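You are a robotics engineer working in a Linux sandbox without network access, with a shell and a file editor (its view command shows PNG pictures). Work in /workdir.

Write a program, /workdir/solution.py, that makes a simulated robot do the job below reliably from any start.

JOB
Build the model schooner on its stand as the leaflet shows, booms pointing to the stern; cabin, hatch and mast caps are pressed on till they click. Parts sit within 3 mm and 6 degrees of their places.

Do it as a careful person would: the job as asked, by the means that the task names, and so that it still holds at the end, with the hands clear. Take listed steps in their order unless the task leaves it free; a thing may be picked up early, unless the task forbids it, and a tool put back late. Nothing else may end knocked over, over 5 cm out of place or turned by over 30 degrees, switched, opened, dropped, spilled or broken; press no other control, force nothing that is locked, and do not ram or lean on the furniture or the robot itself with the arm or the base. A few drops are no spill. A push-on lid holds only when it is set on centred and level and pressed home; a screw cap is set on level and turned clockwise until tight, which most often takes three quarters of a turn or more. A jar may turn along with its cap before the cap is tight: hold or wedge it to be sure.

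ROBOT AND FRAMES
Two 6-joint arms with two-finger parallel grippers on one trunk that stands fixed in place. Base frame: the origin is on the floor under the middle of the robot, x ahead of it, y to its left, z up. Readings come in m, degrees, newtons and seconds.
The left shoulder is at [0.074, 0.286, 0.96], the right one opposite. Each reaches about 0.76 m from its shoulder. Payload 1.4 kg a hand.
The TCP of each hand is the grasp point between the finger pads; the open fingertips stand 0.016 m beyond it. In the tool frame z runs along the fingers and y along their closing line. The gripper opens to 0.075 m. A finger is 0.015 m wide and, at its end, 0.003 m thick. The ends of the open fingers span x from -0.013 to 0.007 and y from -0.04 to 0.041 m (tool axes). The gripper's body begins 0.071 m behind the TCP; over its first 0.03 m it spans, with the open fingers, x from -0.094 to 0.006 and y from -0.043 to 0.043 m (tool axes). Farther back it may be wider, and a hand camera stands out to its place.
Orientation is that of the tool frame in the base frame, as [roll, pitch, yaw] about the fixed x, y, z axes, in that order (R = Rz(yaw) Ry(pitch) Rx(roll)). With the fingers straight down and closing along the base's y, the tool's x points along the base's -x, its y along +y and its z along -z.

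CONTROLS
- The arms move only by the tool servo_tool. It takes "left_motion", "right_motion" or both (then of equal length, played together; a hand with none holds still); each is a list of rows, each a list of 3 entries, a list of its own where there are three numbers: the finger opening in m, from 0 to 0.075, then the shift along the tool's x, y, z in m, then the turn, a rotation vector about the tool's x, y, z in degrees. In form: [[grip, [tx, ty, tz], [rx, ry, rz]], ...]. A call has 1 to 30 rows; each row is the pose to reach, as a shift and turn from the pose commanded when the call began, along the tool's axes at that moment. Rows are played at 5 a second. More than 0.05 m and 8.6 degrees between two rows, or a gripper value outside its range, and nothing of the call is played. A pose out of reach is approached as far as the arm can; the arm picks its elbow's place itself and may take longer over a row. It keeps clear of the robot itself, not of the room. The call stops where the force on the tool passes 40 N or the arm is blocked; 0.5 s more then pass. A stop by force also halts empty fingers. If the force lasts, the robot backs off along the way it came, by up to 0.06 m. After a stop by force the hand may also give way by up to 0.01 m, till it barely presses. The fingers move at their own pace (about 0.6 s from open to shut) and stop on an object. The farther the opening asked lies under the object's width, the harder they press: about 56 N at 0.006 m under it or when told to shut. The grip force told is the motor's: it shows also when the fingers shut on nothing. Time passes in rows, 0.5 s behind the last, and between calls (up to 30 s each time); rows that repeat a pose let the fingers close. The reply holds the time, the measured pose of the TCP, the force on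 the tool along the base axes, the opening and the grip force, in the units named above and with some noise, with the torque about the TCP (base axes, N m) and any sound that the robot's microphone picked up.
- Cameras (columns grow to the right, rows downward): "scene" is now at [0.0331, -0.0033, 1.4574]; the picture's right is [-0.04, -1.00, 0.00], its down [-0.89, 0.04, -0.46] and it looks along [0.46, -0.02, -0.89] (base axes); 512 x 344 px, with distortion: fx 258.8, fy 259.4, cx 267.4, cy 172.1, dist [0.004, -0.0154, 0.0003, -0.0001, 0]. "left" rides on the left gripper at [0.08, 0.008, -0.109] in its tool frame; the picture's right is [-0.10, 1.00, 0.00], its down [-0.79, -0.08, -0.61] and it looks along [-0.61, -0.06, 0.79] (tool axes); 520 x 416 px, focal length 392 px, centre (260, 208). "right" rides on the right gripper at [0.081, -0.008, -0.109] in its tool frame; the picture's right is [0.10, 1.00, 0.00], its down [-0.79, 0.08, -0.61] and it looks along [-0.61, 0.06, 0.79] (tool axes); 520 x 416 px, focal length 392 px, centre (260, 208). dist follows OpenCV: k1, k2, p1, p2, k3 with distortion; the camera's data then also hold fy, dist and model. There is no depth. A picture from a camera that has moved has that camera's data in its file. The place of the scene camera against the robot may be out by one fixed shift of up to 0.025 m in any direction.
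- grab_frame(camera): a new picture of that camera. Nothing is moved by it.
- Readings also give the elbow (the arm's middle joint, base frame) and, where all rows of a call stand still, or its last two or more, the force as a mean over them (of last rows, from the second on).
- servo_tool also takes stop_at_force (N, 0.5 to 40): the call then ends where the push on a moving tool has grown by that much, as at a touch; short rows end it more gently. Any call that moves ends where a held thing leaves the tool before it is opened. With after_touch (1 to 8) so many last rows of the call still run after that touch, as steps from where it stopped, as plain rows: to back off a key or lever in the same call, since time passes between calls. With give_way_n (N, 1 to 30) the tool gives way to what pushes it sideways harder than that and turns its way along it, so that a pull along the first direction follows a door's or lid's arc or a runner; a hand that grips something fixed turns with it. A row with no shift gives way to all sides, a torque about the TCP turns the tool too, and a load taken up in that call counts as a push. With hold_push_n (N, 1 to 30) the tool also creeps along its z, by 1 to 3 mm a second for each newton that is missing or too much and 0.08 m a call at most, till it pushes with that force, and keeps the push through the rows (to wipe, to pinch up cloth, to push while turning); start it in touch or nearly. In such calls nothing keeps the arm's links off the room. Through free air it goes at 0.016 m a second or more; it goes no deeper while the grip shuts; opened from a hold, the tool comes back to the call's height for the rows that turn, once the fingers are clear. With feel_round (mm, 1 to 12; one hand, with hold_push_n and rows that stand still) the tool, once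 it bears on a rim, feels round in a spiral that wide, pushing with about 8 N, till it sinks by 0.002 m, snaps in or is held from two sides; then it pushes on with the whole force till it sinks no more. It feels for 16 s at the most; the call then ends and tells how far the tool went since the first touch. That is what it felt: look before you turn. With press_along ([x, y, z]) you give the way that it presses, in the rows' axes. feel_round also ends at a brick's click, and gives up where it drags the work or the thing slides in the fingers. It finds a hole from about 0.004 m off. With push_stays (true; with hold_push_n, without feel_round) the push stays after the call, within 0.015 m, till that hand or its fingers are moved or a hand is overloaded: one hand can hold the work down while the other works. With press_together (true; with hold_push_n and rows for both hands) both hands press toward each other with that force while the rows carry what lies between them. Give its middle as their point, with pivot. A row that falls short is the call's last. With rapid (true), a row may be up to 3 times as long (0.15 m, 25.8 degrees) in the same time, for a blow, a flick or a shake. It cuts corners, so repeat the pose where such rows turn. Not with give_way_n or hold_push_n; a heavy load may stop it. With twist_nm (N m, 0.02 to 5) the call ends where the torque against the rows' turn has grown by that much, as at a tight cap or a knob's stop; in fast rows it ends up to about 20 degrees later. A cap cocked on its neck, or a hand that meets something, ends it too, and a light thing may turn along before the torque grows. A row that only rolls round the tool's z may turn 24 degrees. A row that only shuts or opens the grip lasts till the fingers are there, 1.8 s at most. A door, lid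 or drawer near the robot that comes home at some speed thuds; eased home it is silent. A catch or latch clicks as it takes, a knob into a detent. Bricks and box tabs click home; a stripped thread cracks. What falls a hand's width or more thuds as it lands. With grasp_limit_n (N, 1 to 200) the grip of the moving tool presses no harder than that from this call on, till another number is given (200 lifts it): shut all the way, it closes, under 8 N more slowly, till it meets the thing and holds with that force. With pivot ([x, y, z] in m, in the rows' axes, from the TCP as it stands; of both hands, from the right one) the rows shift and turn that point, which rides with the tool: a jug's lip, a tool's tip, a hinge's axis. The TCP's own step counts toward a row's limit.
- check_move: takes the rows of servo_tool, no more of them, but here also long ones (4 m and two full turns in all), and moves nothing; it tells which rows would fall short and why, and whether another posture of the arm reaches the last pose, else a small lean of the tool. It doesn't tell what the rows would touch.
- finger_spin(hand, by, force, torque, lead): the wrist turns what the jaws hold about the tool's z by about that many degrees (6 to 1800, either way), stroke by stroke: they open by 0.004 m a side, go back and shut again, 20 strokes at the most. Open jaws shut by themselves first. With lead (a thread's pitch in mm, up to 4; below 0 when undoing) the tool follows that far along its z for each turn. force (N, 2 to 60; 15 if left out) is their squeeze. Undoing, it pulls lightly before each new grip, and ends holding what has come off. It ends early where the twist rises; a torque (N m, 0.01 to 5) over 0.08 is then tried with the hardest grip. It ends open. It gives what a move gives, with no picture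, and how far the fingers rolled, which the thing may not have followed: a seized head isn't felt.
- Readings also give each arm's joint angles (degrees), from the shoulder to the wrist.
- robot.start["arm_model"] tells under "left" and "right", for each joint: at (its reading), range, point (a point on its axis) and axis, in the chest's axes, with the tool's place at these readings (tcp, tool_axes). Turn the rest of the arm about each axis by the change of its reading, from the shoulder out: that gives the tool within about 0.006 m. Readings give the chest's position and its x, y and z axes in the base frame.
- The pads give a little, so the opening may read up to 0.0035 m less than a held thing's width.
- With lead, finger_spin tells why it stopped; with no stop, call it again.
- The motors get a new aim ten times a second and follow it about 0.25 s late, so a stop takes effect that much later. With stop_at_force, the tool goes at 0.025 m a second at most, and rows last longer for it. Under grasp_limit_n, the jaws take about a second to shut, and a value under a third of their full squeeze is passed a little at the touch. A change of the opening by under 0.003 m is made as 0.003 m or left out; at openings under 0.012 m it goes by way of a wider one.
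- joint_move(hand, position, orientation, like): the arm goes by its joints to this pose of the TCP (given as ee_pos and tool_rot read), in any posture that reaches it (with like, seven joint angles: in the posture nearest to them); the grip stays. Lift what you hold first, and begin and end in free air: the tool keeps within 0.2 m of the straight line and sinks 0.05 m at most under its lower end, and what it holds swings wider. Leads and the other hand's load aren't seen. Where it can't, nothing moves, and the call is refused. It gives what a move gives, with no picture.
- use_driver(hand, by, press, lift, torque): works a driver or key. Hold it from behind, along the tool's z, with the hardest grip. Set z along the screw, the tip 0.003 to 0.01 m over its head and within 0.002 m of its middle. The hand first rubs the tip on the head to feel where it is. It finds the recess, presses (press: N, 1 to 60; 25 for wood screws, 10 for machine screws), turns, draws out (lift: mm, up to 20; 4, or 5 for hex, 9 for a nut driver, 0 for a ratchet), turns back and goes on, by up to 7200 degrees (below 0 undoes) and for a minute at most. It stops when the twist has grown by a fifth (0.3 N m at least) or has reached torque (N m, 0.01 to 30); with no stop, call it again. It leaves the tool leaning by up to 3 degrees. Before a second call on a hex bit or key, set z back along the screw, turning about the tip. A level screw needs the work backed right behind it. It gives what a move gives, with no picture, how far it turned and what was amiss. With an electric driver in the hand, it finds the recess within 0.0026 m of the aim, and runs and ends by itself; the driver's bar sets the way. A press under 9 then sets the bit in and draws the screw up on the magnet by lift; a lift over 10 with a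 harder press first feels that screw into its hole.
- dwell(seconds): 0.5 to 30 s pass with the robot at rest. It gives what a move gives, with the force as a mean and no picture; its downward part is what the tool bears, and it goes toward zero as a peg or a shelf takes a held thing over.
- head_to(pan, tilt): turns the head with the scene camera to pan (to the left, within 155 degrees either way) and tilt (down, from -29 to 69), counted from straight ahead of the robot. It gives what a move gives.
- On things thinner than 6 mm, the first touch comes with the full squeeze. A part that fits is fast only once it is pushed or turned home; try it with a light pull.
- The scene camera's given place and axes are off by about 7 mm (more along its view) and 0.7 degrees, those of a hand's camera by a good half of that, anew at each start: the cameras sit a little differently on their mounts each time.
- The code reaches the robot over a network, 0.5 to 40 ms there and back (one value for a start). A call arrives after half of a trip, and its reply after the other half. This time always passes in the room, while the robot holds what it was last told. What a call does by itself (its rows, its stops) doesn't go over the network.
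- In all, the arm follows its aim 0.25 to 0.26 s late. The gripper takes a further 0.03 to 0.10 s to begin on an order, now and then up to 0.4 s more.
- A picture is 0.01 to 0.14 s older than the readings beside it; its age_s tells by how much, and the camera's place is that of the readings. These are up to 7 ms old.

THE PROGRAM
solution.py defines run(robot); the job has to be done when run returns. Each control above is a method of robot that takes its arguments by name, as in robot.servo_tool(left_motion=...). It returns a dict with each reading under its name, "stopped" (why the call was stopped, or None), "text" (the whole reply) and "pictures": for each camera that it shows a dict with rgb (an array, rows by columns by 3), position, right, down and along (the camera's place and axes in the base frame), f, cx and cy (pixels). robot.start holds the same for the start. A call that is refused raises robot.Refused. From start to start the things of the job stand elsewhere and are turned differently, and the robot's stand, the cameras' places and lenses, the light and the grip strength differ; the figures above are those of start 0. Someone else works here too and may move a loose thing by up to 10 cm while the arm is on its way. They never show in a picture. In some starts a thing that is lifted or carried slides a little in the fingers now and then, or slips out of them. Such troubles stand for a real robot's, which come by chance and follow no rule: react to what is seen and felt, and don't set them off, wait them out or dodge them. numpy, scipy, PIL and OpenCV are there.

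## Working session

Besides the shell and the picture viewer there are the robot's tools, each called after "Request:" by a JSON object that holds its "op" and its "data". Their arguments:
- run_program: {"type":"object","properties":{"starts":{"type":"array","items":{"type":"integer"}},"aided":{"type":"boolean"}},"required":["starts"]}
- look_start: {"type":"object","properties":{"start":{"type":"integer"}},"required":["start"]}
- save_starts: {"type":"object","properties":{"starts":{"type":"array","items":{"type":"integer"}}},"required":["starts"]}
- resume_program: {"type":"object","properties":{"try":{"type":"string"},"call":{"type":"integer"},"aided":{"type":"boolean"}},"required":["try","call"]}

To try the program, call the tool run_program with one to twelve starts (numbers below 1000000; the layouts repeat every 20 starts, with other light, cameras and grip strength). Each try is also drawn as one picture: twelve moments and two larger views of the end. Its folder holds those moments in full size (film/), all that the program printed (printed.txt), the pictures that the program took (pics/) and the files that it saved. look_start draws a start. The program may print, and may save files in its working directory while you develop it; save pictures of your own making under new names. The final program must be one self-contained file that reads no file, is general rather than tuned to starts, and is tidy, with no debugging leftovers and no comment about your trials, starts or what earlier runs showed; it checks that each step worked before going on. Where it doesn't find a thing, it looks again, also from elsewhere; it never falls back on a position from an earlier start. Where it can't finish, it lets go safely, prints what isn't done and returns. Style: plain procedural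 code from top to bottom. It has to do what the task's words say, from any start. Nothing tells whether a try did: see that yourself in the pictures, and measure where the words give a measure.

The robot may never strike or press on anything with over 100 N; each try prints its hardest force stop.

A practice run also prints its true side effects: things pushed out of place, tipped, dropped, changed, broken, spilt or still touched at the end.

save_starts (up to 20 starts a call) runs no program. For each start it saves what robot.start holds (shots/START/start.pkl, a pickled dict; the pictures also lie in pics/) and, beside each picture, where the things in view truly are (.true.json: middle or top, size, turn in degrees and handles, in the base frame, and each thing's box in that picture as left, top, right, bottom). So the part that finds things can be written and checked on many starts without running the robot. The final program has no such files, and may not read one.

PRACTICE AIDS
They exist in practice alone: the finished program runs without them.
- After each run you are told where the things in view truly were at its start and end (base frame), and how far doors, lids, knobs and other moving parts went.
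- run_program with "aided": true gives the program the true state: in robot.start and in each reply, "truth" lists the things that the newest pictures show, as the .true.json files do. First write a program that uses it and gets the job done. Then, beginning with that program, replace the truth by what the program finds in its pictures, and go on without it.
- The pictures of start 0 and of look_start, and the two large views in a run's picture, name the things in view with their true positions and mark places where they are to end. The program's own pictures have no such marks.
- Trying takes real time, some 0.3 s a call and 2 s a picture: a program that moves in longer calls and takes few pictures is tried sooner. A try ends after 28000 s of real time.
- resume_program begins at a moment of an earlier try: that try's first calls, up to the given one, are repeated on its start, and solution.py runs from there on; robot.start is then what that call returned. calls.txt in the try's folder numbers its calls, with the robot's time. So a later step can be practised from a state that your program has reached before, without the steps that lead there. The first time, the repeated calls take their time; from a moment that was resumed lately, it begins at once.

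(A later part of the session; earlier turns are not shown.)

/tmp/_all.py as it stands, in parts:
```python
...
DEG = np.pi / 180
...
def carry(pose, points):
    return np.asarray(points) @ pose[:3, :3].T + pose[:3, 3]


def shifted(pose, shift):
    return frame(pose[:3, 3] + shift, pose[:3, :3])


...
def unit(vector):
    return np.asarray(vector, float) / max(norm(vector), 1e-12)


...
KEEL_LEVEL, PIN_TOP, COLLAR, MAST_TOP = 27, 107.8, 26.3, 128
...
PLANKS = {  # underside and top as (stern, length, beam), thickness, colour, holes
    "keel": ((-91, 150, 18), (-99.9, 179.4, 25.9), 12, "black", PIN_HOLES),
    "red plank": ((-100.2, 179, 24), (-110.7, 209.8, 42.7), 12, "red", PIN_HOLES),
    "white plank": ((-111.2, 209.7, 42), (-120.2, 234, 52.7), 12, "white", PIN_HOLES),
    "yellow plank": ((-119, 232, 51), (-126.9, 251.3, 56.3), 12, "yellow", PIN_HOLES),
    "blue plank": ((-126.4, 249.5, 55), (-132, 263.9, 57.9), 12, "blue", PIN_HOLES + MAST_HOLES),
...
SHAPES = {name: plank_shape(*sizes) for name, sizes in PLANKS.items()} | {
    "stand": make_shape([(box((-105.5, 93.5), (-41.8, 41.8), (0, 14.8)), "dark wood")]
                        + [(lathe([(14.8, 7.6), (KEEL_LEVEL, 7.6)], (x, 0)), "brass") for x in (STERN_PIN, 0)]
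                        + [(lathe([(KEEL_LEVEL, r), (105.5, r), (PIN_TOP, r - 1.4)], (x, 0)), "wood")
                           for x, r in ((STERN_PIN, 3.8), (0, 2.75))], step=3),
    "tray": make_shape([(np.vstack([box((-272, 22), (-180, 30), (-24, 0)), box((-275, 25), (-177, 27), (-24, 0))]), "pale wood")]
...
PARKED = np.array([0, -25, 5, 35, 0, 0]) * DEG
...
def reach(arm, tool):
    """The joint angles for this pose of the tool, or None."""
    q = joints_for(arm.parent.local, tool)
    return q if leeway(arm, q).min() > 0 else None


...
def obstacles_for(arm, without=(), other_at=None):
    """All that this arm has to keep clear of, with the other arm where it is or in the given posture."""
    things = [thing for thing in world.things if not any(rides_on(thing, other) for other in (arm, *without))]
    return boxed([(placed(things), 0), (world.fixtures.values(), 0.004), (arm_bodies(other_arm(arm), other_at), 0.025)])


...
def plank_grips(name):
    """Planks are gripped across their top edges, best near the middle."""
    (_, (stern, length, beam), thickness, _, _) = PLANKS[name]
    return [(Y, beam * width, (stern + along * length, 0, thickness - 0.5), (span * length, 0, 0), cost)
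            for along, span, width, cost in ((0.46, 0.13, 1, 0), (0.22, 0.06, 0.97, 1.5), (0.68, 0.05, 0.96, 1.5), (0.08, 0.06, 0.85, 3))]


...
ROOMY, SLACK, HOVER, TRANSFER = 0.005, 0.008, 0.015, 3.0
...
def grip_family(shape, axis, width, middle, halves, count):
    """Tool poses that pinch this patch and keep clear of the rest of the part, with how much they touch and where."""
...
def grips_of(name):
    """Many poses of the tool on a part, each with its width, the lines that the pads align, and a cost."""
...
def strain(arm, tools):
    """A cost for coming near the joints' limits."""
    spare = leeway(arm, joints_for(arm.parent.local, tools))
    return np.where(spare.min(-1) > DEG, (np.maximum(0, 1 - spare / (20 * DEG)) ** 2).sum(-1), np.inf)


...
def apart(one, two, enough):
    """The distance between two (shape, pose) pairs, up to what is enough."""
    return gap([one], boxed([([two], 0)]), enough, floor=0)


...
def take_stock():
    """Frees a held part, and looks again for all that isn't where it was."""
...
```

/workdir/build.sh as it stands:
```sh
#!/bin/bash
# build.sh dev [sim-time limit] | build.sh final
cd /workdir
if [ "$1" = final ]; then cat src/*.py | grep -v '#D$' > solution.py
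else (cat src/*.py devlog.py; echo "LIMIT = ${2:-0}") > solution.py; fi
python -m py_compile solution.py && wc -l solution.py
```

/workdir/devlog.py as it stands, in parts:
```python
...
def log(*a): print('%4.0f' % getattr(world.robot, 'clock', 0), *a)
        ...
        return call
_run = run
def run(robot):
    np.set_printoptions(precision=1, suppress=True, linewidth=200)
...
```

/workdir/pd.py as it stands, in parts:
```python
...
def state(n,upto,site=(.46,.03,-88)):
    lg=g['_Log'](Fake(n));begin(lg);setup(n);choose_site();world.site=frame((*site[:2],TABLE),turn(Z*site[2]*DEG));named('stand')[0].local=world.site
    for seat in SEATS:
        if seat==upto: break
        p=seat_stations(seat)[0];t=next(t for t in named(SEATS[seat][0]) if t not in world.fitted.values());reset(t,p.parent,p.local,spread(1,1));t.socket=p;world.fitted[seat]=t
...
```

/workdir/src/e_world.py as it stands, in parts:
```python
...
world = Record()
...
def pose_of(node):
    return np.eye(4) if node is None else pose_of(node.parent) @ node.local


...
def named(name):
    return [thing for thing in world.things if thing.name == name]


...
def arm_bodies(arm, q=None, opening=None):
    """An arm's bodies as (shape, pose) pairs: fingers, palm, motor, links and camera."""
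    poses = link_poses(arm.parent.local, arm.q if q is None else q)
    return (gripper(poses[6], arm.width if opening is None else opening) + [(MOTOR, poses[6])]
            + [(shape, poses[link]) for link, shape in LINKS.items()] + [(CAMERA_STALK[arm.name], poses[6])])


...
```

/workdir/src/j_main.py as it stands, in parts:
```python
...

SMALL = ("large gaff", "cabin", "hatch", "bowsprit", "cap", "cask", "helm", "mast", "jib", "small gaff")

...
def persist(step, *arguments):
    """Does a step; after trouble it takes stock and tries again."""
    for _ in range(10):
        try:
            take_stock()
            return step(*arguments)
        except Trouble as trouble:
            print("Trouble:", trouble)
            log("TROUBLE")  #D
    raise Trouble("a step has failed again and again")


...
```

```bash
cd /workdir; cat > ed.py <<'E'
def sub(f,a,b):
    import glob
    f=glob.glob('/workdir/src/%s_*.py'%f)[0] if len(f)==1 else f
    s=open(f).read();assert s.count(a)==1,(f,s.count(a),a);open(f,'w').write(s.replace(a,b))
E
python - <<'E'
from ed import sub
sub('h',"""GRIPS = {name: plank_grips(name) for name in PLANKS} | {  # closing axis, width, middle and half sizes of the gripped patch, cost
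""","""# closing axis, width, middle and half sizes of the gripped patch, cost and, if it is limited, the range of the fingers' slant
GRIPS = {name: plank_grips(name) for name in PLANKS} | {
""")
sub('h',"""(X, 10.8, (0, 0, 12), (0, 5.4, 11), 0.2), (Y, 2.2, (-4, 0, 52), (20, 0, 18), 0.5)],""",
"""(X, 10.8, (0, 0, 12), (0, 5.4, 11), 0.2), (Y, 2.2, (-4, 0, 52), (20, 0, 18), 0.5)]
    + [(X, 10.8, (0, -3.7 * side, 17), (0, 1.7, 7), 1.5, (43 * side, 58 * side)) for side in (1, -1)],""")
sub('h',"def grip_family(shape, axis, width, middle, halves, count):","def grip_family(shape, count, axis, width, middle, halves, slants=(-180, 180)):")
sub('h',"""    along = Rotation.from_rotvec(np.outer(random.uniform(0, 2 * np.pi, count), axis)).apply(unit(np.cross(axis, (3, 5, 8))))
""","""    along = Rotation.from_rotvec(np.outer(np.interp(random.random(count), (0, 1), slants) * DEG, axis)).apply(X if axis[2] else -Z)
""")
sub('h',"for axis, width, middle, halves, cost in GRIPS[name]:","for axis, width, middle, halves, cost, *slants in GRIPS[name]:")
sub('h',"grip_family(shape, axis, width, middle, halves, count)):","grip_family(shape, count, axis, width, middle, halves, *slants)):")
E
./build.sh dev; python pd.py 12 jib; python pd.py 13 jib
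```

```text
2696 solution.py
made up hatch
made up cap
made up cap
made up white plank
   8 site [460.16  37.48] -85 5.5
jib 6053 grips
  left [ 0.58 -0.38  0.76] reach 0 rough 0
  left [ 0.46 -0.06  0.84] reach 354 rough 102
  both 0
  right [ 0.58 -0.38  0.76] reach 45 rough 0
  right [ 0.46 -0.06  0.84] reach 959 rough 779
  both 0
None
made up hatch
made up cap
made up cap
made up white plank
   8 site [448.53   6.72] -85 6.5
jib 6053 grips
  left [ 0.64 -0.4   0.76] reach 0 rough 0
  left [ 0.46 -0.06  0.84] reach 354 rough 102
  both 0
  right [ 0.64 -0.4   0.76] reach 53 rough 0
  right [ 0.46 -0.06  0.84] reach 959 rough 779
  both 0
None
```

```bash
cd /workdir; cat > t46.py <<'E'
from pd import *
state(13,'jib')
t=named('jib')[0];G=grips_of('jib');arm=world.arms['right'];P=pose_of(t)
for e in GRIPS['jib'][3:]:
    p,s,c=grip_family(t.shape,3000,*e[:4],*e[5:]);print(len(p),np.percentile(s,[0,50,100]) if len(p) else '')
T=P@G.poses;ok=np.flatnonzero(np.isfinite(strain(arm,T)))
ob=obstacles_for(arm,[t],PARKED);names=[next((n for n,s in SHAPES.items() if s is b[0]),'?') for b in ob.bodies]
for k in ok[:25]:
    b=arm_bodies(arm,reach(arm,T[k]),G.widths[k]+SLACK);w=min((apart(x,y,.02),i,names[j]) for i,x in enumerate(b) for j,y in enumerate(ob.bodies))
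    print('tilt',round(np.degrees(np.arccos(-T[k][2,2]))),'tip',carry(G.poses[k],[(-.005,0,.016)])[0]*1000,'cost',round(G.costs[k],1),'up',np.isfinite(strain(arm,shifted(T[k],Z*.024))),round(w[0]*1000,1),w[1:])
E
python t46.py
```

```text
made up hatch
made up cap
made up cap
made up white plank
   8 site [448.53   6.72] -85 6.5
689 [0.15 0.61 1.2 ]
728 [0.15 0.62 1.21]
tilt 73 tip [ 0.    1.3  12.65] cost 2.2 up True -11.5 (2, 'small gaff')
tilt 84 tip [ 0.   4.3 10. ] cost 1.4 up True -9.4 (7, 'tray')
tilt 67 tip [ 0.    2.81 12.32] cost 1.8 up True -18.3 (2, 'small gaff')
tilt 80 tip [0.   6.62 3.21] cost 2.0 up True -10.7 (2, 'small gaff')
tilt 90 tip [0.   8.29 5.28] cost 1.6 up True -10.2 (6, 'cap')
tilt 87 tip [0.   7.89 5.39] cost 1.6 up True -9.7 (7, 'tray')
tilt 67 tip [ 0.    2.84 11.67] cost 1.8 up True -18.7 (2, 'small gaff')
tilt 88 tip [ 0.    1.45 10.73] cost 2.0 up True -11.8 (7, 'tray')
tilt 85 tip [0.   9.9  1.44] cost 2.3 up True -11.4 (7, 'tray')
tilt 75 tip [0.   7.06 0.06] cost 2.6 up True -17.6 (2, 'small gaff')
tilt 77 tip [ 0.    0.37 19.56] cost 2.4 up True -9.4 (7, 'tray')
tilt 88 tip [ 0.    2.94 13.42] cost 1.5 up True -8.7 (7, 'tray')
tilt 80 tip [0.   7.01 4.02] cost 1.8 up True -10.6 (2, 'small gaff')
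tilt 86 tip [ 0.   -1.2  15.46] cost 2.8 up True -9.7 (7, 'tray')
tilt 85 tip [ 0.    4.43 14.64] cost 1.2 up True -12.0 (7, 'tray')
tilt 72 tip [0.   4.53 8.89] cost 1.4 up True -16.7 (2, 'small gaff')
tilt 75 tip [0.   8.91 4.38] cost 1.2 up True -19.0 (2, 'small gaff')
tilt 69 tip [0.   4.45 7.38] cost 1.5 up True -19.0 (2, 'small gaff')
tilt 78 tip [ 0.   -0.23 16.37] cost 2.6 up True -9.1 (7, 'tray')
tilt 55 tip [ 0.   -1.55 15.83] cost 3.9 up True -18.7 (2, 'small gaff')
tilt 55 tip [ 0.   -1.51 18.35] cost 3.9 up True -18.8 (2, 'small gaff')
tilt 47 tip [ 0.   -1.93 14.55] cost 4.1 up True -18.8 (2, 'small gaff')
tilt 54 tip [ 0.   -1.11 10.95] cost 3.9 up True -18.9 (2, 'small gaff')
tilt 49 tip [ 0.   -1.21 10.78] cost 3.9 up True -18.8 (2, 'small gaff')
tilt 56 tip [ 0.   -1.19 10.69] cost 4.0 up True -19.0 (2, 'small gaff')
```

```bash
cd /workdir; python - <<'E'
from ed import sub
sub('h',"[(X, 10.8, (0, -3.7 * side, 17), (0, 1.7, 7), 1.5, (43 * side, 58 * side)) for side in (1, -1)],","[(X * side, 10.8, (0, 4.2 * side, 18), (0, 1.2, 6), 1, (-56, -45)) for side in (1, -1)],")
sub('h',"width, middle, halves, slants=(-180, 180)):","width, middle, halves, slants=()):")
sub('h',"""    along = Rotation.from_rotvec(np.outer(np.interp(random.random(count), (0, 1), slants) * DEG, axis)).apply(X if axis[2] else -Z)
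    across = np.outer(random.choice((-1, 1), count), axis)
""","""    along = Rotation.from_rotvec(np.outer(random.uniform(*slants or (0, 360), count) * DEG, axis)).apply(X if axis[2] else -Z)
    across = np.outer(random.choice((1,) if slants else (-1, 1), count), axis)
""")
sub('b',"""    "jib": ("jib", "deck", (91, 0, 10), 9, 11), "small gaff": ("small gaff", "foremast", (0, 0, COLLAR), MAST_TOP - COLLAR, 11),
    "large gaff": ("large gaff", "main mast", (0, 0, COLLAR), MAST_TOP - COLLAR, 11),
""","""    "large gaff": ("large gaff", "main mast", (0, 0, COLLAR), MAST_TOP - COLLAR, 11),
    "small gaff": ("small gaff", "foremast", (0, 0, COLLAR), MAST_TOP - COLLAR, 11), "jib": ("jib", "deck", (91, 0, 10), 9, 11),
""")
E
./build.sh dev; python t46.py | head -22;python pd.py 13 jib | tail -n +6; python pd.py 2 jib | tail -n +5;  python pd.py 7 jib | tail -n +5
```

```text
2696 solution.py
made up hatch
made up cap
made up cap
made up white plank
   8 site [448.53   6.72] -85 6.5
117 [0.15 0.21 0.39]
92 [0.15 0.21 0.39]
tilt 62 tip [ 0.    1.29 10.4 ] cost 2.3 up True -10.6 (7, 'tray')
tilt 88 tip [ 0.    7.69 13.74] cost 0.8 up True -8.2 (7, 'tray')
tilt 85 tip [ 0.    0.58 13.99] cost 2.2 up True -9.9 (7, 'tray')
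tilt 88 tip [0.   6.02 8.08] cost 1.3 up True -12.0 (7, 'tray')
tilt 85 tip [0.   7.5  4.41] cost 1.7 up True -11.6 (7, 'tray')
tilt 88 tip [ 0.   -1.61 19.36] cost 2.8 up True -7.0 (7, 'tray')
tilt 87 tip [0.   4.13 4.09] cost 2.5 up True -9.3 (7, 'tray')
tilt 62 tip [0.   1.03 5.82] cost 2.6 up True -10.2 (7, 'tray')
tilt 78 tip [0.   6.8  3.29] cost 1.9 up True -11.1 (7, 'tray')
tilt 80 tip [0.   3.46 7.86] cost 1.8 up True -11.7 (7, 'tray')
tilt 78 tip [ 0.    0.9  10.19] cost 2.3 up True -10.7 (7, 'tray')
tilt 90 tip [ 0.    2.64 14.53] cost 1.5 up True -11.9 (7, 'tray')
tilt 91 tip [ 0.    5.94 11.66] cost 0.9 up True -7.9 (7, 'tray')
tilt 79 tip [0.   4.19 4.54] cost 2.2 up True -10.8 (7, 'tray')
tilt 78 tip [0.   8.09 5.95] cost 1.1 up True -10.0 (7, 'tray')
jib 4953 grips
  left [ 0.64 -0.4   0.76] reach 0 rough 0
  left [ 0.46 -0.06  0.84] reach 429 rough 148
  both 0
  right [ 0.64 -0.4   0.76] reach 116 rough 35
  right [ 0.46 -0.06  0.84] reach 1056 rough 872
  both 34
    3.5 w 10.8 at [  0.   -17.13  26.56] z [ 0.    0.76 -0.65] (5.0, 5.0, 5.0) (3.2, 5.0, 3.2)
    3.5 w 10.8 at [  0.   -17.05  22.82] z [ 0.    0.73 -0.68] (5.0, 5.0, 5.0) (1.6, 5.0, 1.6)
    3.6 w 10.8 at [  0.   -17.31  26.38] z [ 0.    0.75 -0.66] (5.0, 5.0, 5.0) (3.0, 5.0, 3.0)
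    3.6 w 10.8 at [  0.   -17.28  25.24] z [ 0.    0.75 -0.66] (5.0, 5.0, 5.0) (2.9, 5.0, 2.9)
    3.6 w 10.8 at [  0.   -17.27  27.66] z [ 0.    0.76 -0.65] (5.0, 5.0, 5.0) (4.4, 5.0, 4.4)
    3.7 w 10.8 at [  0.   -17.27  23.05] z [ 0.    0.73 -0.68] (5.0, 5.0, 5.0) (1.9, 5.0, 1.9)
('right', np.float64(6.564169672012394), 1)
jib 4953 grips
  left [ 0.56 -0.4   0.76] reach 0 rough 0
  left [ 0.46 -0.06  0.84] reach 429 rough 148
  both 0
  right [ 0.56 -0.4   0.76] reach 415 rough 177
  right [ 0.46 -0.06  0.84] reach 1056 rough 872
  both 35
    3.1 w 2.2 at [10.35  0.   45.82] z [-0.14  0.   -0.99] (5.0, 5.0, None) (-11.0, 2.7, None)
    3.5 w 10.8 at [  0.   -17.13  26.56] z [ 0.    0.76 -0.65] (5.0, 5.0, 5.0) (3.2, 5.0, 3.2)
    3.5 w 10.8 at [  0.   -17.05  22.82] z [ 0.    0.73 -0.68] (5.0, 5.0, 5.0) (1.6, 5.0, 1.6)
    3.6 w 10.8 at [  0.   -17.31  26.38] z [ 0.    0.75 -0.66] (5.0, 5.0, 5.0) (3.0, 5.0, 3.0)
    3.6 w 10.8 at [  0.   -17.28  25.24] z [ 0.    0.75 -0.66] (5.0, 5.0, 5.0) (2.9, 5.0, 2.9)
    3.6 w 10.8 at [  0.   -17.27  27.66] z [ 0.    0.76 -0.65] (5.0, 5.0, 5.0) (4.4, 5.0, 4.4)
('right', np.float64(6.564169672012394), 1)
  left [ 0.49 -0.37  0.76] reach 0 rough 0
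  left [ 0.46 -0.06  0.84] reach 429 rough 148
  both 0
  right [ 0.49 -0.37  0.76] reach 1078 rough 757
  right [ 0.46 -0.06  0.84] reach 1056 rough 868
  both 277
    1.0 w 10.8 at [ 1.96  0.   25.25] z [-0.35  0.   -0.94] (5.0, 5.0, None) (4.6, 5.0, 4.6)
    1.0 w 10.8 at [-0.46  0.   24.7 ] z [-0.27  0.   -0.96] (5.0, 5.0, 5.0) (4.6, 5.0, 4.6)
    1.0 w 10.8 at [ 1.4   0.   26.07] z [-0.39  0.   -0.92] (5.0, 5.0, None) (4.6, 5.0, 4.6)
    1.0 w 10.8 at [ 4.58  0.   22.76] z [-0.43  0.   -0.9 ] (5.0, 5.0, None) (4.6, 5.0, 4.6)
    1.0 w 10.8 at [ 3.09  0.   21.11] z [-0.32  0.   -0.95] (4.4, 5.0, 4.4) (4.4, 5.0, 4.4)
    1.1 w 10.8 at [ 1.    0.   27.17] z [-0.34  0.   -0.94] (5.0, 5.0, None) (4.6, 5.0, 4.6)
('right', np.float64(4.059351617050993), 1)
```

```bash
cd /workdir; export OMP_NUM_THREADS=1 OPENBLAS_NUM_THREADS=1; (timeout 560 python fake.py 2 7 > v/f2.txt 2>&1 &); timeout 560 python fake.py 12 9 > v/f12.txt 2>&1; sleep 15; cut -c1-130 v/f2.txt v/f12.txt | grep -v 'legs 1 value [345]\|made up'
```

```text
=== layout 2
   8 site [490.7  24.9] -82 5.4
 146 white plank left legs 1 value 6.0 width 51.1 tilt 42 to [490.7  24.9 791. ]
Trouble: there is no way to move the helm
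 407 TROUBLE
Trouble: there is no way to move the helm
 439 TROUBLE
 446 helm right legs 3 value 13.8 width 10.8 tilt 1 to [ 401.  -119.3  748.4]
 477 helm right legs 2 value 9.8 width 10.8 tilt 16 to [475.1 138.3 837. ]
 552 bowsprit left legs 2 value 8.1 width 10.1 tilt 43 to [394.8 365.2 749.1]
 875 jib right legs 1 value 6.6 width 10.8 tilt 49 to [503.1 -65.3 837. ]
The schooner is built.
END clock 991.8000000000691 pics 244 calls 425 real 77 cpu 75 fitted 19
=== layout 7
   8 site [442.6  40.6] -113 4.0
  64 cask left legs 1 value 6.8 width 13.7 tilt 59 to [484.9 262.3 747.5]
 138 red plank left legs 1 value 6.1 width 41.4 tilt 8 to [442.7  40.6 779. ]
 182 white plank left legs 2 value 9.4 width 52.7 tilt 45 to [547.4 335.8 740. ]
Trouble: there is no way to move the hatch
 417 TROUBLE
 462 helm right legs 3 value 14.2 width 10.8 tilt 10 to [266.9 -58.4 748.4]
 497 helm right legs 2 value 10.0 width 10.8 tilt 9 to [ 241.9 -126.6  748.4]
The schooner is built.
END clock 969.9000000000658 pics 243 calls 418 real 85 cpu 156 fitted 19
=== layout 12
   8 site [460.2  37.5] -85 5.5
 351 cabin right legs 1 value 7.7 width 37.8 tilt 3 to [453.5 109.1 837. ]
 432 helm right legs 2 value 9.7 width 10.8 tilt 8 to [449.5 151.5 837. ]
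 802 jib right legs 1 value 6.6 width 10.8 tilt 49 to [468.7 -53.1 837. ]
The schooner is built.
END clock 936.0000000000604 pics 240 calls 403 real 72 cpu 68 fitted 19
=== layout 9
   8 site [448.5   6.7] -85 5.0
Trouble: there is no way to move the white plank
 165 TROUBLE
 376 hatch right legs 3 value 16.0 width 27.5 tilt 0 to [ 408.7 -380.3  776.8]
 408 hatch right legs 2 value 11.2 width 31.3 tilt 55 to [ 328.8 -278.4  776.7]
 476 mast right legs 1 value 7.2 width 7.5 tilt 53 to [292.6  79.8 747. ]
Trouble: there is no way to move the helm
 510 TROUBLE
 510 mast left legs 1 value 6.2 width 7.5 tilt 80 to [291.  326.4 747. ]
Trouble: there is no way to move the helm
 546 TROUBLE
Trouble: there is no way to move the helm
 569 TROUBLE
Trouble: there is no way to move the helm
 595 TROUBLE
Trouble: there is no way to move the helm
 623 TROUBLE
Trouble: there is no way to move the helm
 650 TROUBLE
 657 helm right legs 3 value 14.3 width 10.8 tilt 3 to [ 295.  -203.8  748.4]
 682 helm right legs 2 value 9.6 width 10.8 tilt 8 to [437.8 120.8 837. ]
1040 jib right legs 1 value 6.6 width 10.8 tilt 49 to [457.2 -83.8 837. ]
The schooner is built.
END clock 1170.8000000001023 pics 265 calls 493 real 117 cpu 181 fitted 19
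```

```bash
cd /workdir; python - <<'E'
from ed import sub
sub('j',"    for _ in range(10):\n        try:\n            take_stock()","    for _ in range(TRIES):\n        try:\n            take_stock()")
sub('j',"SMALL = (","TRIES = 10\nSMALL = (")
sub('devlog.py',"_run = run\n","""_persist = persist
def persist(step, *a):
    global TRIES
    easy = a and a[0] not in PLANKS and 'mast' not in a[0]
    TRIES = 5 if easy else 10
    try: return _persist(step, *a)
    except Trouble:
        if not easy: raise
        log('SKIPPED', *a)
_run = run
""")
E
./build.sh dev 1900
```

```text
2706 solution.py
```

Request:
{"op": "run_program", "data": {"starts": [140,141,142,143,147,148,149,152,154,156,157,159], "aided": true}}

```text
start 140: the program ran to its end; ended at 1189 s after 588 calls; force stops 0; side effects: ms jib is still touched; picture: runs/015_start140/film.png
truly, at the start (base frame, m): model stand middle [0.482, -0.066, 0.794], turned -91.0 degrees; black keel middle [0.247, -0.13, 0.746], turned -78.0 degrees; red hull plank middle [0.345, 0.01, 0.746], turned -89.0 degrees; white hull plank middle [0.637, 0.304, 0.746], turned -163.0 degrees; yellow hull plank middle [0.419, 0.242, 0.746], turned -84.0 degrees; blue hull plank middle [0.307, 0.347, 0.746], turned -88.0 degrees; model deck middle [0.214, 0.223, 0.745], turned -86.0 degrees; model helm middle [0.562, -0.001, 0.747], turned -89.0 degrees; model cask middle [0.434, -0.204, 0.753], turned 142.0 degrees; model cask middle [0.28, -0.099, 0.753], turned -119.0 degrees; model bowsprit middle [0.332, -0.491, 0.745], turned 22.0 degrees; jib sail middle [0.555, -0.411, 0.815], turned -84.0 degrees; model mast middle [0.54, -0.276, 0.817], turned -84.0 degrees; model mast middle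 [0.546, -0.331, 0.817], turned -84.0 degrees; large gaff sail middle [0.456, -0.308, 0.817], turned -85.0 degrees; small gaff sail middle [0.49, -0.414, 0.813], turned -84.0 degrees
truly, at the end (base frame, m): model stand middle [0.454, -0.04, 0.794], turned -72.0 degrees; black keel middle [0.453, -0.035, 0.774], turned -71.0 degrees; white hull plank middle [0.455, -0.042, 0.798], turned -71.0 degrees; yellow hull plank middle [0.455, -0.043, 0.81], turned -72.0 degrees; blue hull plank middle [0.456, -0.045, 0.822], turned -72.0 degrees; model deck middle [0.456, -0.045, 0.833], turned -72.0 degrees; model helm middle [0.562, -0.001, 0.747], turned -89.0 degrees; model cask middle [0.434, -0.204, 0.753], turned 142.0 degrees; model bowsprit middle [0.332, -0.491, 0.745], turned 22.0 degrees; jib sail middle [0.361, -0.302, 0.84], turned 6.0 degrees; model mast middle [0.54, -0.276, 0.817], turned -84.0 degrees; model mast middle [0.546, -0.331, 0.817], turned -84.0 degrees; large gaff sail middle [0.456, -0.308, 0.817], turned -85.0 degrees; small gaff sail middle [0.49, -0.414, 0.813], turned -84.0 degrees; model cabin middle [0.617, -0.433, 0.749], turned 87.0 degrees; cargo hatch middle [0.307, -0.282, 0.77], turned 28.0 degrees
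ut the jib down
1189 TROUBLE
Trouble: there is no place to put the jib down
1189 TROUBLE
Trouble: there is no place to put the jib down
1189 TROUBLE
Trouble: there is no place to put the jib down
1189 TROUBLE
Trouble: there is no place to put the jib down
1189 TROUBLE
The hands couldn't be cleared.
Not done: cabin, hatch, helm, bowsprit, port cask, starboard cask, main mast, foremast, large gaff, small gaff, jib, main cap, fore cap
END clock 1189.2 pics 220 calls 589 real 2827 cpu 294 fitted 6
.............................................................................................................................................................................................................................................................................................................................................................................................................................................................................................................................................................................................................................................................................................................................................................................................................................................................................................................................................................................................................................................................................................................................................................................................................................................................................................................................................................................................................................................................................................................................................................................................................................................................................................................................................................................................................................................................................................................................................................................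...................................................................................................

start 141: the program ran to its end; ended at 1023 s after 447 calls; force stops 0; side effects: none; picture: runs/015_start141/film.png
truly, at the start (base frame, m): model stand middle [0.546, -0.09, 0.794], turned 80.0 degrees; black keel middle [0.296, -0.14, 0.746], turned 74.0 degrees; red hull plank middle [0.409, -0.214, 0.746], turned -96.0 degrees; white hull plank middle [0.66, 0.26, 0.746], turned -107.0 degrees; yellow hull plank middle [0.536, 0.208, 0.746], turned -86.0 degrees; blue hull plank middle [0.406, 0.2, 0.746], turned -93.0 degrees; model deck middle [0.301, 0.192, 0.745], turned -90.0 degrees; model helm middle [0.332, -0.299, 0.747], turned 44.0 degrees; model cask middle [0.285, -0.314, 0.747], turned 133.0 degrees; model cask middle [0.614, -0.35, 0.753], turned 40.0 degrees; model bowsprit middle [0.44, -0.599, 0.746], turned -114.0 degrees; jib sail middle [0.55, -0.496, 0.815], turned -92.0 degrees; model mast middle [0.555, -0.361, 0.817], turned -92.0 degrees; model mast middle [0.553, -0.416, 0.817], turned -92.0 degrees; large gaff sail middle [0.464, -0.384, 0.817], turned -116.0 degrees; small gaff sail middle [0.486, -0.491, 0.813], turned -92.0 degrees
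truly, at the end (base frame, m): model stand middle [0.483, -0.054, 0.794], turned -81.0 degrees; black keel middle [0.482, -0.048, 0.774], turned -82.0 degrees; red hull plank middle [0.483, -0.052, 0.786], turned -82.0 degrees; white hull plank middle [0.644, 0.343, 0.746], turned -107.0 degrees; yellow hull plank middle [0.536, 0.208, 0.746], turned -86.0 degrees; blue hull plank middle [0.406, 0.2, 0.746], turned -93.0 degrees; model deck middle [0.301, 0.192, 0.745], turned -90.0 degrees; model helm middle [0.332, -0.299, 0.747], turned 44.0 degrees; model cask middle [0.285, -0.314, 0.747], turned 133.0 degrees; model bowsprit middle [0.44, -0.599, 0.746], turned -114.0 degrees; jib sail middle [0.55, -0.496, 0.815], turned -92.0 degrees; model mast middle [0.555, -0.361, 0.817], turned -92.0 degrees; model mast middle [0.553, -0.416, 0.817], turned -92.0 degrees; large gaff sail middle [0.464, -0.384, 0.817], turned -116.0 degrees; small gaff sail middle [0.486, -0.491, 0.813], turned -92.0 degrees; model cabin middle [0.32, -0.399, 0.783], turned -145.0 degrees
rr [8 0 0]
1006   touched [1.8 0.2 3.2]
1009   dragged [-1.7 30.6 -0.9] [ 0. 30.  0.]
Trouble: there is no way to move the white plank
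1012 TROUBLE
Giving up: a step has failed again and again
1020   #140 confirm white  0.74/1.03/174 s1 n3 err [ 8 -3  0]
Not done: white plank, yellow plank, blue plank, deck, cabin, hatch, helm, bowsprit, port cask, starboard cask, main mast, foremast, large gaff, small gaff, jib, main cap, fore cap
END clock 1022.8 pics 140 calls 448 real 1986 cpu 241 fitted 2
................................................................................................................................................................................................................................................................................................................................................................................................................................................................................................................................................................................................................................................................................................................................................................................................................................................................................................................................................................................................................................................................................................................................................................................................................................................................................................................................................................................................................................................................................................................................................................................................................................................................................................................................................................................................................................................................................................................................................................................................................................................................................

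start 142: the program ran to its end; ended at 1901 s after 906 calls; force stops 0; side effects: none; picture: runs/015_start142/film.png
truly, at the start (base frame, m): model stand middle [0.55, -0.032, 0.794], turned -76.0 degrees; black keel middle [0.318, -0.044, 0.746], turned -93.0 degrees; red hull plank middle [0.391, -0.06, 0.746], turned 78.0 degrees; white hull plank middle [0.743, 0.316, 0.746], turned -23.0 degrees; yellow hull plank middle [0.557, 0.314, 0.746], turned -94.0 degrees; blue hull plank middle [0.451, 0.319, 0.746], turned -93.0 degrees; model deck middle [0.335, 0.34, 0.745], turned -93.0 degrees; model helm middle [0.607, -0.261, 0.747], turned -97.0 degrees; model cask middle [0.493, -0.475, 0.753], turned -162.0 degrees; model bowsprit middle [0.478, -0.212, 0.746], turned -50.0 degrees; jib sail middle [0.555, -0.416, 0.815], turned -94.0 degrees; model mast middle [0.564, -0.281, 0.817], turned -94.0 degrees; model mast middle [0.561, -0.336, 0.817], turned -94.0 degrees; large gaff sail middle [0.53, -0.324, 0.817], turned -95.0 degrees; small gaff sail middle [0.491, -0.408, 0.813], turned -94.0 degrees; model cabin middle [0.332, -0.348, 0.773], turned 94.0 degrees
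truly, at the end (base frame, m): model stand middle [0.426, 0.014, 0.794], turned -117.0 degrees; white hull plank middle [0.426, 0.012, 0.798], turned -116.0 degrees; yellow hull plank middle [0.425, 0.01, 0.81], turned -117.0 degrees; blue hull plank middle [0.424, 0.009, 0.822], turned -117.0 degrees; model deck middle [0.423, 0.008, 0.833], turned -117.0 degrees; model helm middle [0.602, -0.285, 0.749], turned -42.0 degrees; model bowsprit middle [0.478, -0.212, 0.746], turned -50.0 degrees; jib sail middle [0.555, -0.416, 0.815], turned -94.0 degrees; model mast middle [0.473, -0.139, 0.746], turned 35.0 degrees; large gaff sail middle [0.53, -0.324, 0.817], turned -95.0 degrees; small gaff sail middle [0.491, -0.408, 0.813], turned -94.0 degrees; model cabin middle [0.456, 0.073, 0.848], turned -117.0 degrees; cargo hatch middle [0.424, 0.008, 0.845], turned -117.0 degrees; mast cap middle [0.432, -0.378, 0.771], turned 37.0 degrees; leaflet middle [0.703, -0.186, 0.873], turned -38.0 degrees
#293 helm 0.20/0.39/-2 helm 0.19/0.37/-3
Trouble: the helm can't be found
1832 TROUBLE
1847   #294 confirm mast BAD 0.11/0.11/169 s1 n4 bad leafle err [-69 -29   1]
1855   #295 confirm mast BAD 0.06/0.06/167 s0 n4 bad leafle err [-69 -29   1]
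1867   #296 survey n16 bad tray mast bowspr small  large  jib cap leafle white  red pl
1872   #297 survey n6 bad leafle
1881   #298 survey n8 bad leafle
1885   #299 survey n10 bad leafle
LIMIT
END clock 1901.4 pics 299 calls 907 real 4470 cpu 361 fitted 6
................................................................................................................................................................................................................................................................................................................................................................................................................................................................................................................................................................................................................................................................................................................................................................................................................................................................................................................................................................................................................................................................................................................................................................................................................................................................................................................................................................................................................................................................................................................................................................................................................................................................................................................................................................................................................................................................................................................................................................................................................................................................................

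start 143: the program ran to its end; ended at 1900 s after 1030 calls; force stops 0; side effects: none; picture: runs/015_start143/film.png
truly, at the start (base frame, m): model stand middle [0.536, 0.023, 0.794], turned 14.0 degrees; black keel middle [0.266, 0.216, 0.746], turned -77.0 degrees; red hull plank middle [0.369, 0.127, 0.746], turned -87.0 degrees; white hull plank middle [0.6, 0.337, 0.746], turned -80.0 degrees; yellow hull plank middle [0.448, 0.473, 0.746], turned -97.0 degrees; blue hull plank middle [0.323, 0.431, 0.746], turned -77.0 degrees; model deck middle [0.208, 0.456, 0.745], turned -84.0 degrees; model helm middle [0.426, -0.074, 0.747], turned 69.0 degrees; model cask middle [0.428, 0.137, 0.753], turned -75.0 degrees; model cask middle [0.662, -0.238, 0.753], turned -117.0 degrees; model bowsprit middle [0.329, 0.082, 0.745], turned 71.0 degrees; jib sail middle [0.567, -0.24, 0.815], turned -83.0 degrees; model mast middle [0.551, -0.105, 0.817], turned -83.0 degrees; model mast middle [0.558, -0.16, 0.817], turned -83.0 degrees; large gaff sail middle [0.519, -0.141, 0.817], turned -76.0 degrees; small gaff sail middle [0.503, -0.244, 0.813], turned -83.0 degrees
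truly, at the end (base frame, m): model stand middle [0.47, 0.146, 0.794], turned -76.0 degrees; black keel middle [0.469, 0.151, 0.774], turned -75.0 degrees; red hull plank middle [0.47, 0.147, 0.786], turned -75.0 degrees; white hull plank middle [0.471, 0.144, 0.798], turned -76.0 degrees; yellow hull plank middle [0.471, 0.142, 0.81], turned -76.0 degrees; blue hull plank middle [0.472, 0.141, 0.822], turned -76.0 degrees; model deck middle [0.472, 0.14, 0.833], turned -75.0 degrees; model helm middle [0.442, 0.253, 0.844], turned -76.0 degrees; model cask middle [0.33, -0.285, 0.771], turned -165.0 degrees; model bowsprit middle [0.329, 0.082, 0.745], turned 71.0 degrees; jib sail middle [0.567, -0.24, 0.815], turned -83.0 degrees; model mast middle [0.551, -0.105, 0.817], turned -83.0 degrees; model mast middle [0.558, -0.16, 0.817], turned -83.0 degrees; large gaff sail middle [0.519, -0.141, 0.817], turned -76.0 degrees; small gaff sail middle [0.503, -0.244, 0.813], turned -83.0 degrees; model cabin middle [0.454, 0.21, 0.848], turned -76.0 degrees
0.5 1.3 1.2] yaw 1 tilt 0
Trouble: the helm doesn't sit as it should
1876 TROUBLE
1876 adjust helm left [3.6 2.4]
1883   #321 hover helm 0.52/0.82/55 s2 n9 bad white  err [ 2  0 -2]
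1886   #322 hover helm 0.49/0.78/56 s1 n9 bad white  err [ 2  0 -1]
1889   grip miss [ 1.   1.  -0.8]
1891   grip miss [-0.2  0.7 -0.2]
1892   width 12.6 of 14.0 moved [ 0.3 -0.9 -0.2]
1895   down 0 [-0.8 -1.6  2. ]
1896   down 1 [-1.1 -1.5  1.2]
LIMIT
END clock 1900.4 pics 322 calls 1031 real 4797 cpu 317 fitted 6
................................................................................................................................................................................................................................................................................................................................................................................................................................................................................................................................................................................................................................................................................................................................................................................................................................................................................................................................................................................................................................................................................................................................................................................................................................................................................................................................................................................................................................................................................................................................................................................................................................................................................................................................................................................................................................................................................................................................................................................................................................................................................

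start 147: the program ran to its end; ended at 1900 s after 888 calls; force stops 0; side effects: none; picture: runs/015_start147/film.png
truly, at the start (base frame, m): model stand middle [0.504, 0.087, 0.794], turned -29.0 degrees; black keel middle [0.388, -0.088, 0.746], turned 153.0 degrees; red hull plank middle [0.217, -0.111, 0.746], turned 93.0 degrees; white hull plank middle [0.665, 0.353, 0.746], turned 140.0 degrees; yellow hull plank middle [0.397, 0.322, 0.746], turned -88.0 degrees; blue hull plank middle [0.324, 0.334, 0.746], turned -88.0 degrees; model deck middle [0.223, 0.269, 0.745], turned -101.0 degrees; model helm middle [0.49, -0.025, 0.747], turned -62.0 degrees; model cask middle [0.594, -0.3, 0.753], turned -3.0 degrees; model cask middle [0.45, -0.121, 0.765], turned -76.0 degrees; model bowsprit middle [0.278, 0.088, 0.746], turned 93.0 degrees; jib sail middle [0.49, -0.387, 0.815], turned -88.0 degrees; model mast middle [0.485, -0.252, 0.817], turned -88.0 degrees; large gaff sail middle [0.31, -0.276, 0.817], turned -87.0 degrees; small gaff sail middle [0.425, -0.386, 0.813], turned -88.0 degrees; model cabin middle [0.304, -0.153, 0.749], turned 89.0 degrees
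truly, at the end (base frame, m): model stand middle [0.444, 0.082, 0.794], turned -96.0 degrees; black keel middle [0.444, 0.087, 0.774], turned -96.0 degrees; red hull plank middle [0.444, 0.084, 0.786], turned -96.0 degrees; white hull plank middle [0.444, 0.081, 0.798], turned -96.0 degrees; yellow hull plank middle [0.444, 0.079, 0.81], turned -96.0 degrees; blue hull plank middle [0.444, 0.077, 0.822], turned -96.0 degrees; model deck middle [0.444, 0.077, 0.833], turned -96.0 degrees; model helm middle [0.456, 0.193, 0.844], turned -96.0 degrees; model cask middle [0.594, -0.3, 0.753], turned -3.0 degrees; model cask middle [0.319, -0.376, 0.771], turned 128.0 degrees; model bowsprit middle [0.43, -0.056, 0.838], turned -97.0 degrees; jib sail middle [0.49, -0.387, 0.815], turned -88.0 degrees; model mast middle [0.485, -0.252, 0.817], turned -88.0 degrees; model mast middle [0.487, -0.307, 0.817], turned -88.0 degrees; large gaff sail middle [0.31, -0.276, 0.817], turned -87.0 degrees; small gaff sail middle [0.425, -0.386, 0.813], turned -88.0 degrees
 1]
1881   #278 check bowspr 0.63/0.99/104 s8 deck 0.64/0.95/98 s4 n5 err [  3 -11   1]
1881   seat bowsprit [ 0.7  0.2  0.  -0.3 -2.  -1.1] true [  3.7 -10.9   0.6] yaw -2 tilt 0
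1881 FITTED bowsprit
1881 cask right legs 1 value 3.6 width 13.7 tilt 21 to [444.1  21.6 836.7]
1894   #279 hover cask 0.53/0.82/48 s1 n2 err [ -1 -13   0]
1896   #280 hover cask 0.52/0.78/48 s2 n2 err [ -2 -13   0]
1899   grip miss [ 3.3 -1.   2. ]
LIMIT
END clock 1900.4 pics 280 calls 888 real 3854 cpu 366 fitted 8
................................................................................................................................................................................................................................................................................................................................................................................................................................................................................................................................................................................................................................................................................................................................................................................................................................................................................................................................................................................................................................................................................................................................................................................................................................................................................................................................................................................................................................................................................................................................................................................................................................................................................................................................................................................................................................................................................................................................................................................................................................................................................

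start 148: the program ran to its end; ended at 1903 s after 908 calls; force stops 0; side effects: none; picture: runs/015_start148/film.png
truly, at the start (base frame, m): model stand middle [0.518, 0.027, 0.794], turned -107.0 degrees; black keel middle [0.231, 0.131, 0.746], turned 99.0 degrees; red hull plank middle [0.341, 0.044, 0.746], turned 67.0 degrees; white hull plank middle [0.566, 0.298, 0.746], turned -86.0 degrees; yellow hull plank middle [0.462, 0.346, 0.746], turned 91.0 degrees; blue hull plank middle [0.327, 0.444, 0.746], turned -88.0 degrees; model deck middle [0.238, 0.499, 0.745], turned -87.0 degrees; model helm middle [0.313, -0.027, 0.759], turned 26.0 degrees; model cask middle [0.447, -0.343, 0.753], turned -130.0 degrees; model cask middle [0.536, -0.196, 0.753], turned 47.0 degrees; model bowsprit middle [0.358, -0.002, 0.753], turned -177.0 degrees; jib sail middle [0.502, -0.263, 0.815], turned -89.0 degrees; model mast middle [0.5, -0.128, 0.817], turned -89.0 degrees; model mast middle [0.501, -0.183, 0.817], turned -89.0 degrees; large gaff sail middle [0.436, -0.156, 0.817], turned -89.0 degrees; small gaff sail middle [0.437, -0.261, 0.813], turned -89.0 degrees
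truly, at the end (base frame, m): model stand middle [0.461, 0.122, 0.794], turned -73.0 degrees; black keel middle [0.46, 0.127, 0.774], turned -73.0 degrees; white hull plank middle [0.461, 0.12, 0.798], turned -73.0 degrees; yellow hull plank middle [0.462, 0.118, 0.81], turned -73.0 degrees; blue hull plank middle [0.462, 0.117, 0.822], turned -73.0 degrees; model deck middle [0.463, 0.116, 0.833], turned -73.0 degrees; model helm middle [0.277, -0.032, 0.748], turned -51.0 degrees; model cask middle [0.447, -0.343, 0.753], turned -130.0 degrees; model cask middle [0.536, -0.196, 0.753], turned 47.0 degrees; model bowsprit middle [0.306, 0.226, 0.745], turned -150.0 degrees; jib sail middle [0.502, -0.263, 0.815], turned -89.0 degrees; model mast middle [0.5, -0.128, 0.817], turned -89.0 degrees; model mast middle [0.501, -0.183, 0.817], turned -89.0 degrees; large gaff sail middle [0.436, -0.156, 0.817], turned -89.0 degrees; small gaff sail middle [0.437, -0.261, 0.813], turned -89.0 degrees; model cabin middle [0.442, 0.185, 0.848], turned 107.0 degrees
 helm can't be found
1825 TROUBLE
1831   #311 survey n9 bad keel
1835   #312 survey n7 bad blue p
1842   #313 survey n16 bad large  keel bowspr
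1845   #314 survey n12
1850   #315 survey n0
1853   #316 survey n0
1860   #317 survey n0
1867   #318 survey n5
1874   #319 survey n15 bad keel
1877   #320 survey n0
1880   #321 survey n3
1884   #322 survey n0
1890   #323 survey n0
1892   #324 survey n9 bad leafle
1897   #325 survey n0
LIMIT
END clock 1903.0 pics 325 calls 909 real 3805 cpu 345 fitted 6
................................................................................................................................................................................................................................................................................................................................................................................................................................................................................................................................................................................................................................................................................................................................................................................................................................................................................................................................................................................................................................................................................................................................................................................................................................................................................................................................................................................................................................................................................................................................................................................................................................................................................................................................................................................................................................................................................................................................................................................................................................................................................

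start 149: the program ran to its end; ended at 1902 s after 993 calls; force stops 0; side effects: ms lift3 is still touched; picture: runs/015_start149/film.png
truly, at the start (base frame, m): model stand middle [0.503, -0.097, 0.794], turned -59.0 degrees; black keel middle [0.291, -0.062, 0.746], turned -98.0 degrees; red hull plank middle [0.427, 0.1, 0.746], turned 10.0 degrees; white hull plank middle [0.596, 0.435, 0.746], turned 114.0 degrees; yellow hull plank middle [0.449, 0.304, 0.746], turned -84.0 degrees; blue hull plank middle [0.356, 0.334, 0.746], turned -88.0 degrees; model deck middle [0.256, 0.325, 0.745], turned -90.0 degrees; model helm middle [0.623, -0.331, 0.747], turned -87.0 degrees; model cask middle [0.661, -0.217, 0.753], turned -59.0 degrees; model cask middle [0.476, -0.449, 0.753], turned -164.0 degrees; model bowsprit middle [0.365, -0.115, 0.746], turned 103.0 degrees; jib sail middle [0.588, -0.383, 0.815], turned -84.0 degrees; model mast middle [0.574, -0.248, 0.817], turned -84.0 degrees; model mast middle [0.579, -0.302, 0.817], turned -84.0 degrees; large gaff sail middle [0.48, -0.298, 0.817], turned -86.0 degrees; small gaff sail middle [0.523, -0.386, 0.813], turned -84.0 degrees
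truly, at the end (base frame, m): model stand middle [0.441, 0.011, 0.794], turned -92.0 degrees; black keel middle [0.441, 0.016, 0.774], turned -92.0 degrees; red hull plank middle [0.441, 0.012, 0.786], turned -92.0 degrees; white hull plank middle [0.441, 0.009, 0.798], turned -92.0 degrees; yellow hull plank middle [0.44, 0.004, 0.854], turned -92.0 degrees; blue hull plank middle [0.356, 0.334, 0.746], turned -88.0 degrees; model deck middle [0.256, 0.325, 0.745], turned -90.0 degrees; model cask middle [0.661, -0.217, 0.753], turned -59.0 degrees; model cask middle [0.472, -0.557, 0.747], turned 175.0 degrees; model bowsprit middle [0.365, -0.115, 0.746], turned 103.0 degrees; jib sail middle [0.588, -0.383, 0.815], turned -84.0 degrees; model mast middle [0.574, -0.248, 0.817], turned -84.0 degrees; model mast middle [0.579, -0.302, 0.817], turned -84.0 degrees; large gaff sail middle [0.48, -0.298, 0.817], turned -86.0 degrees; small gaff sail middle [0.523, -0.386, 0.813], turned -84.0 degrees; model cabin middle [0.273, -0.237, 0.759], turned 170.0 degrees
.3 -0.8 -2.4 -2.5]
1890   slipped yellow plank 0.73 0.79 [-0.1 -0.1 -1.5 -0.1  0.5 -1. ]
1890   #385 right yellow 0.56/0.79/125 s1 stand 0.57/0.74/231 s1 n6 err [ 9 -5  0]
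1890   #386 left yellow 0.61/0.77/67 s11 stand unseen n6 err [ 9 -5  0]
1890   seen [-1.5 -1.7 -0.7 -1.5 -2.6 -0.4]
1895   run in 0.8 8.2
1897   run in 0.9 5.4
1900   peck 8 0 [ 1.7  0.8 -0.8  1.7  0.6 -1. ]
1902   peck 8 2.5 [ 1.7  0.9 -1.3  1.7  0.6 -1.4]
LIMIT
END clock 1901.7 pics 386 calls 994 real 4307 cpu 355 fitted 3
................................................................................................................................................................................................................................................................................................................................................................................................................................................................................................................................................................................................................................................................................................................................................................................................................................................................................................................................................................................................................................................................................................................................................................................................................................................................................................................................................................................................................................................................................................................................................................................................................................................................................................................................................................................................................................................................................................................................................................................................................................................................................

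start 152: the program ran to its end; ended at 1903 s after 1016 calls; force stops 0; side effects: ms wheel is still touched; picture: runs/015_start152/film.png
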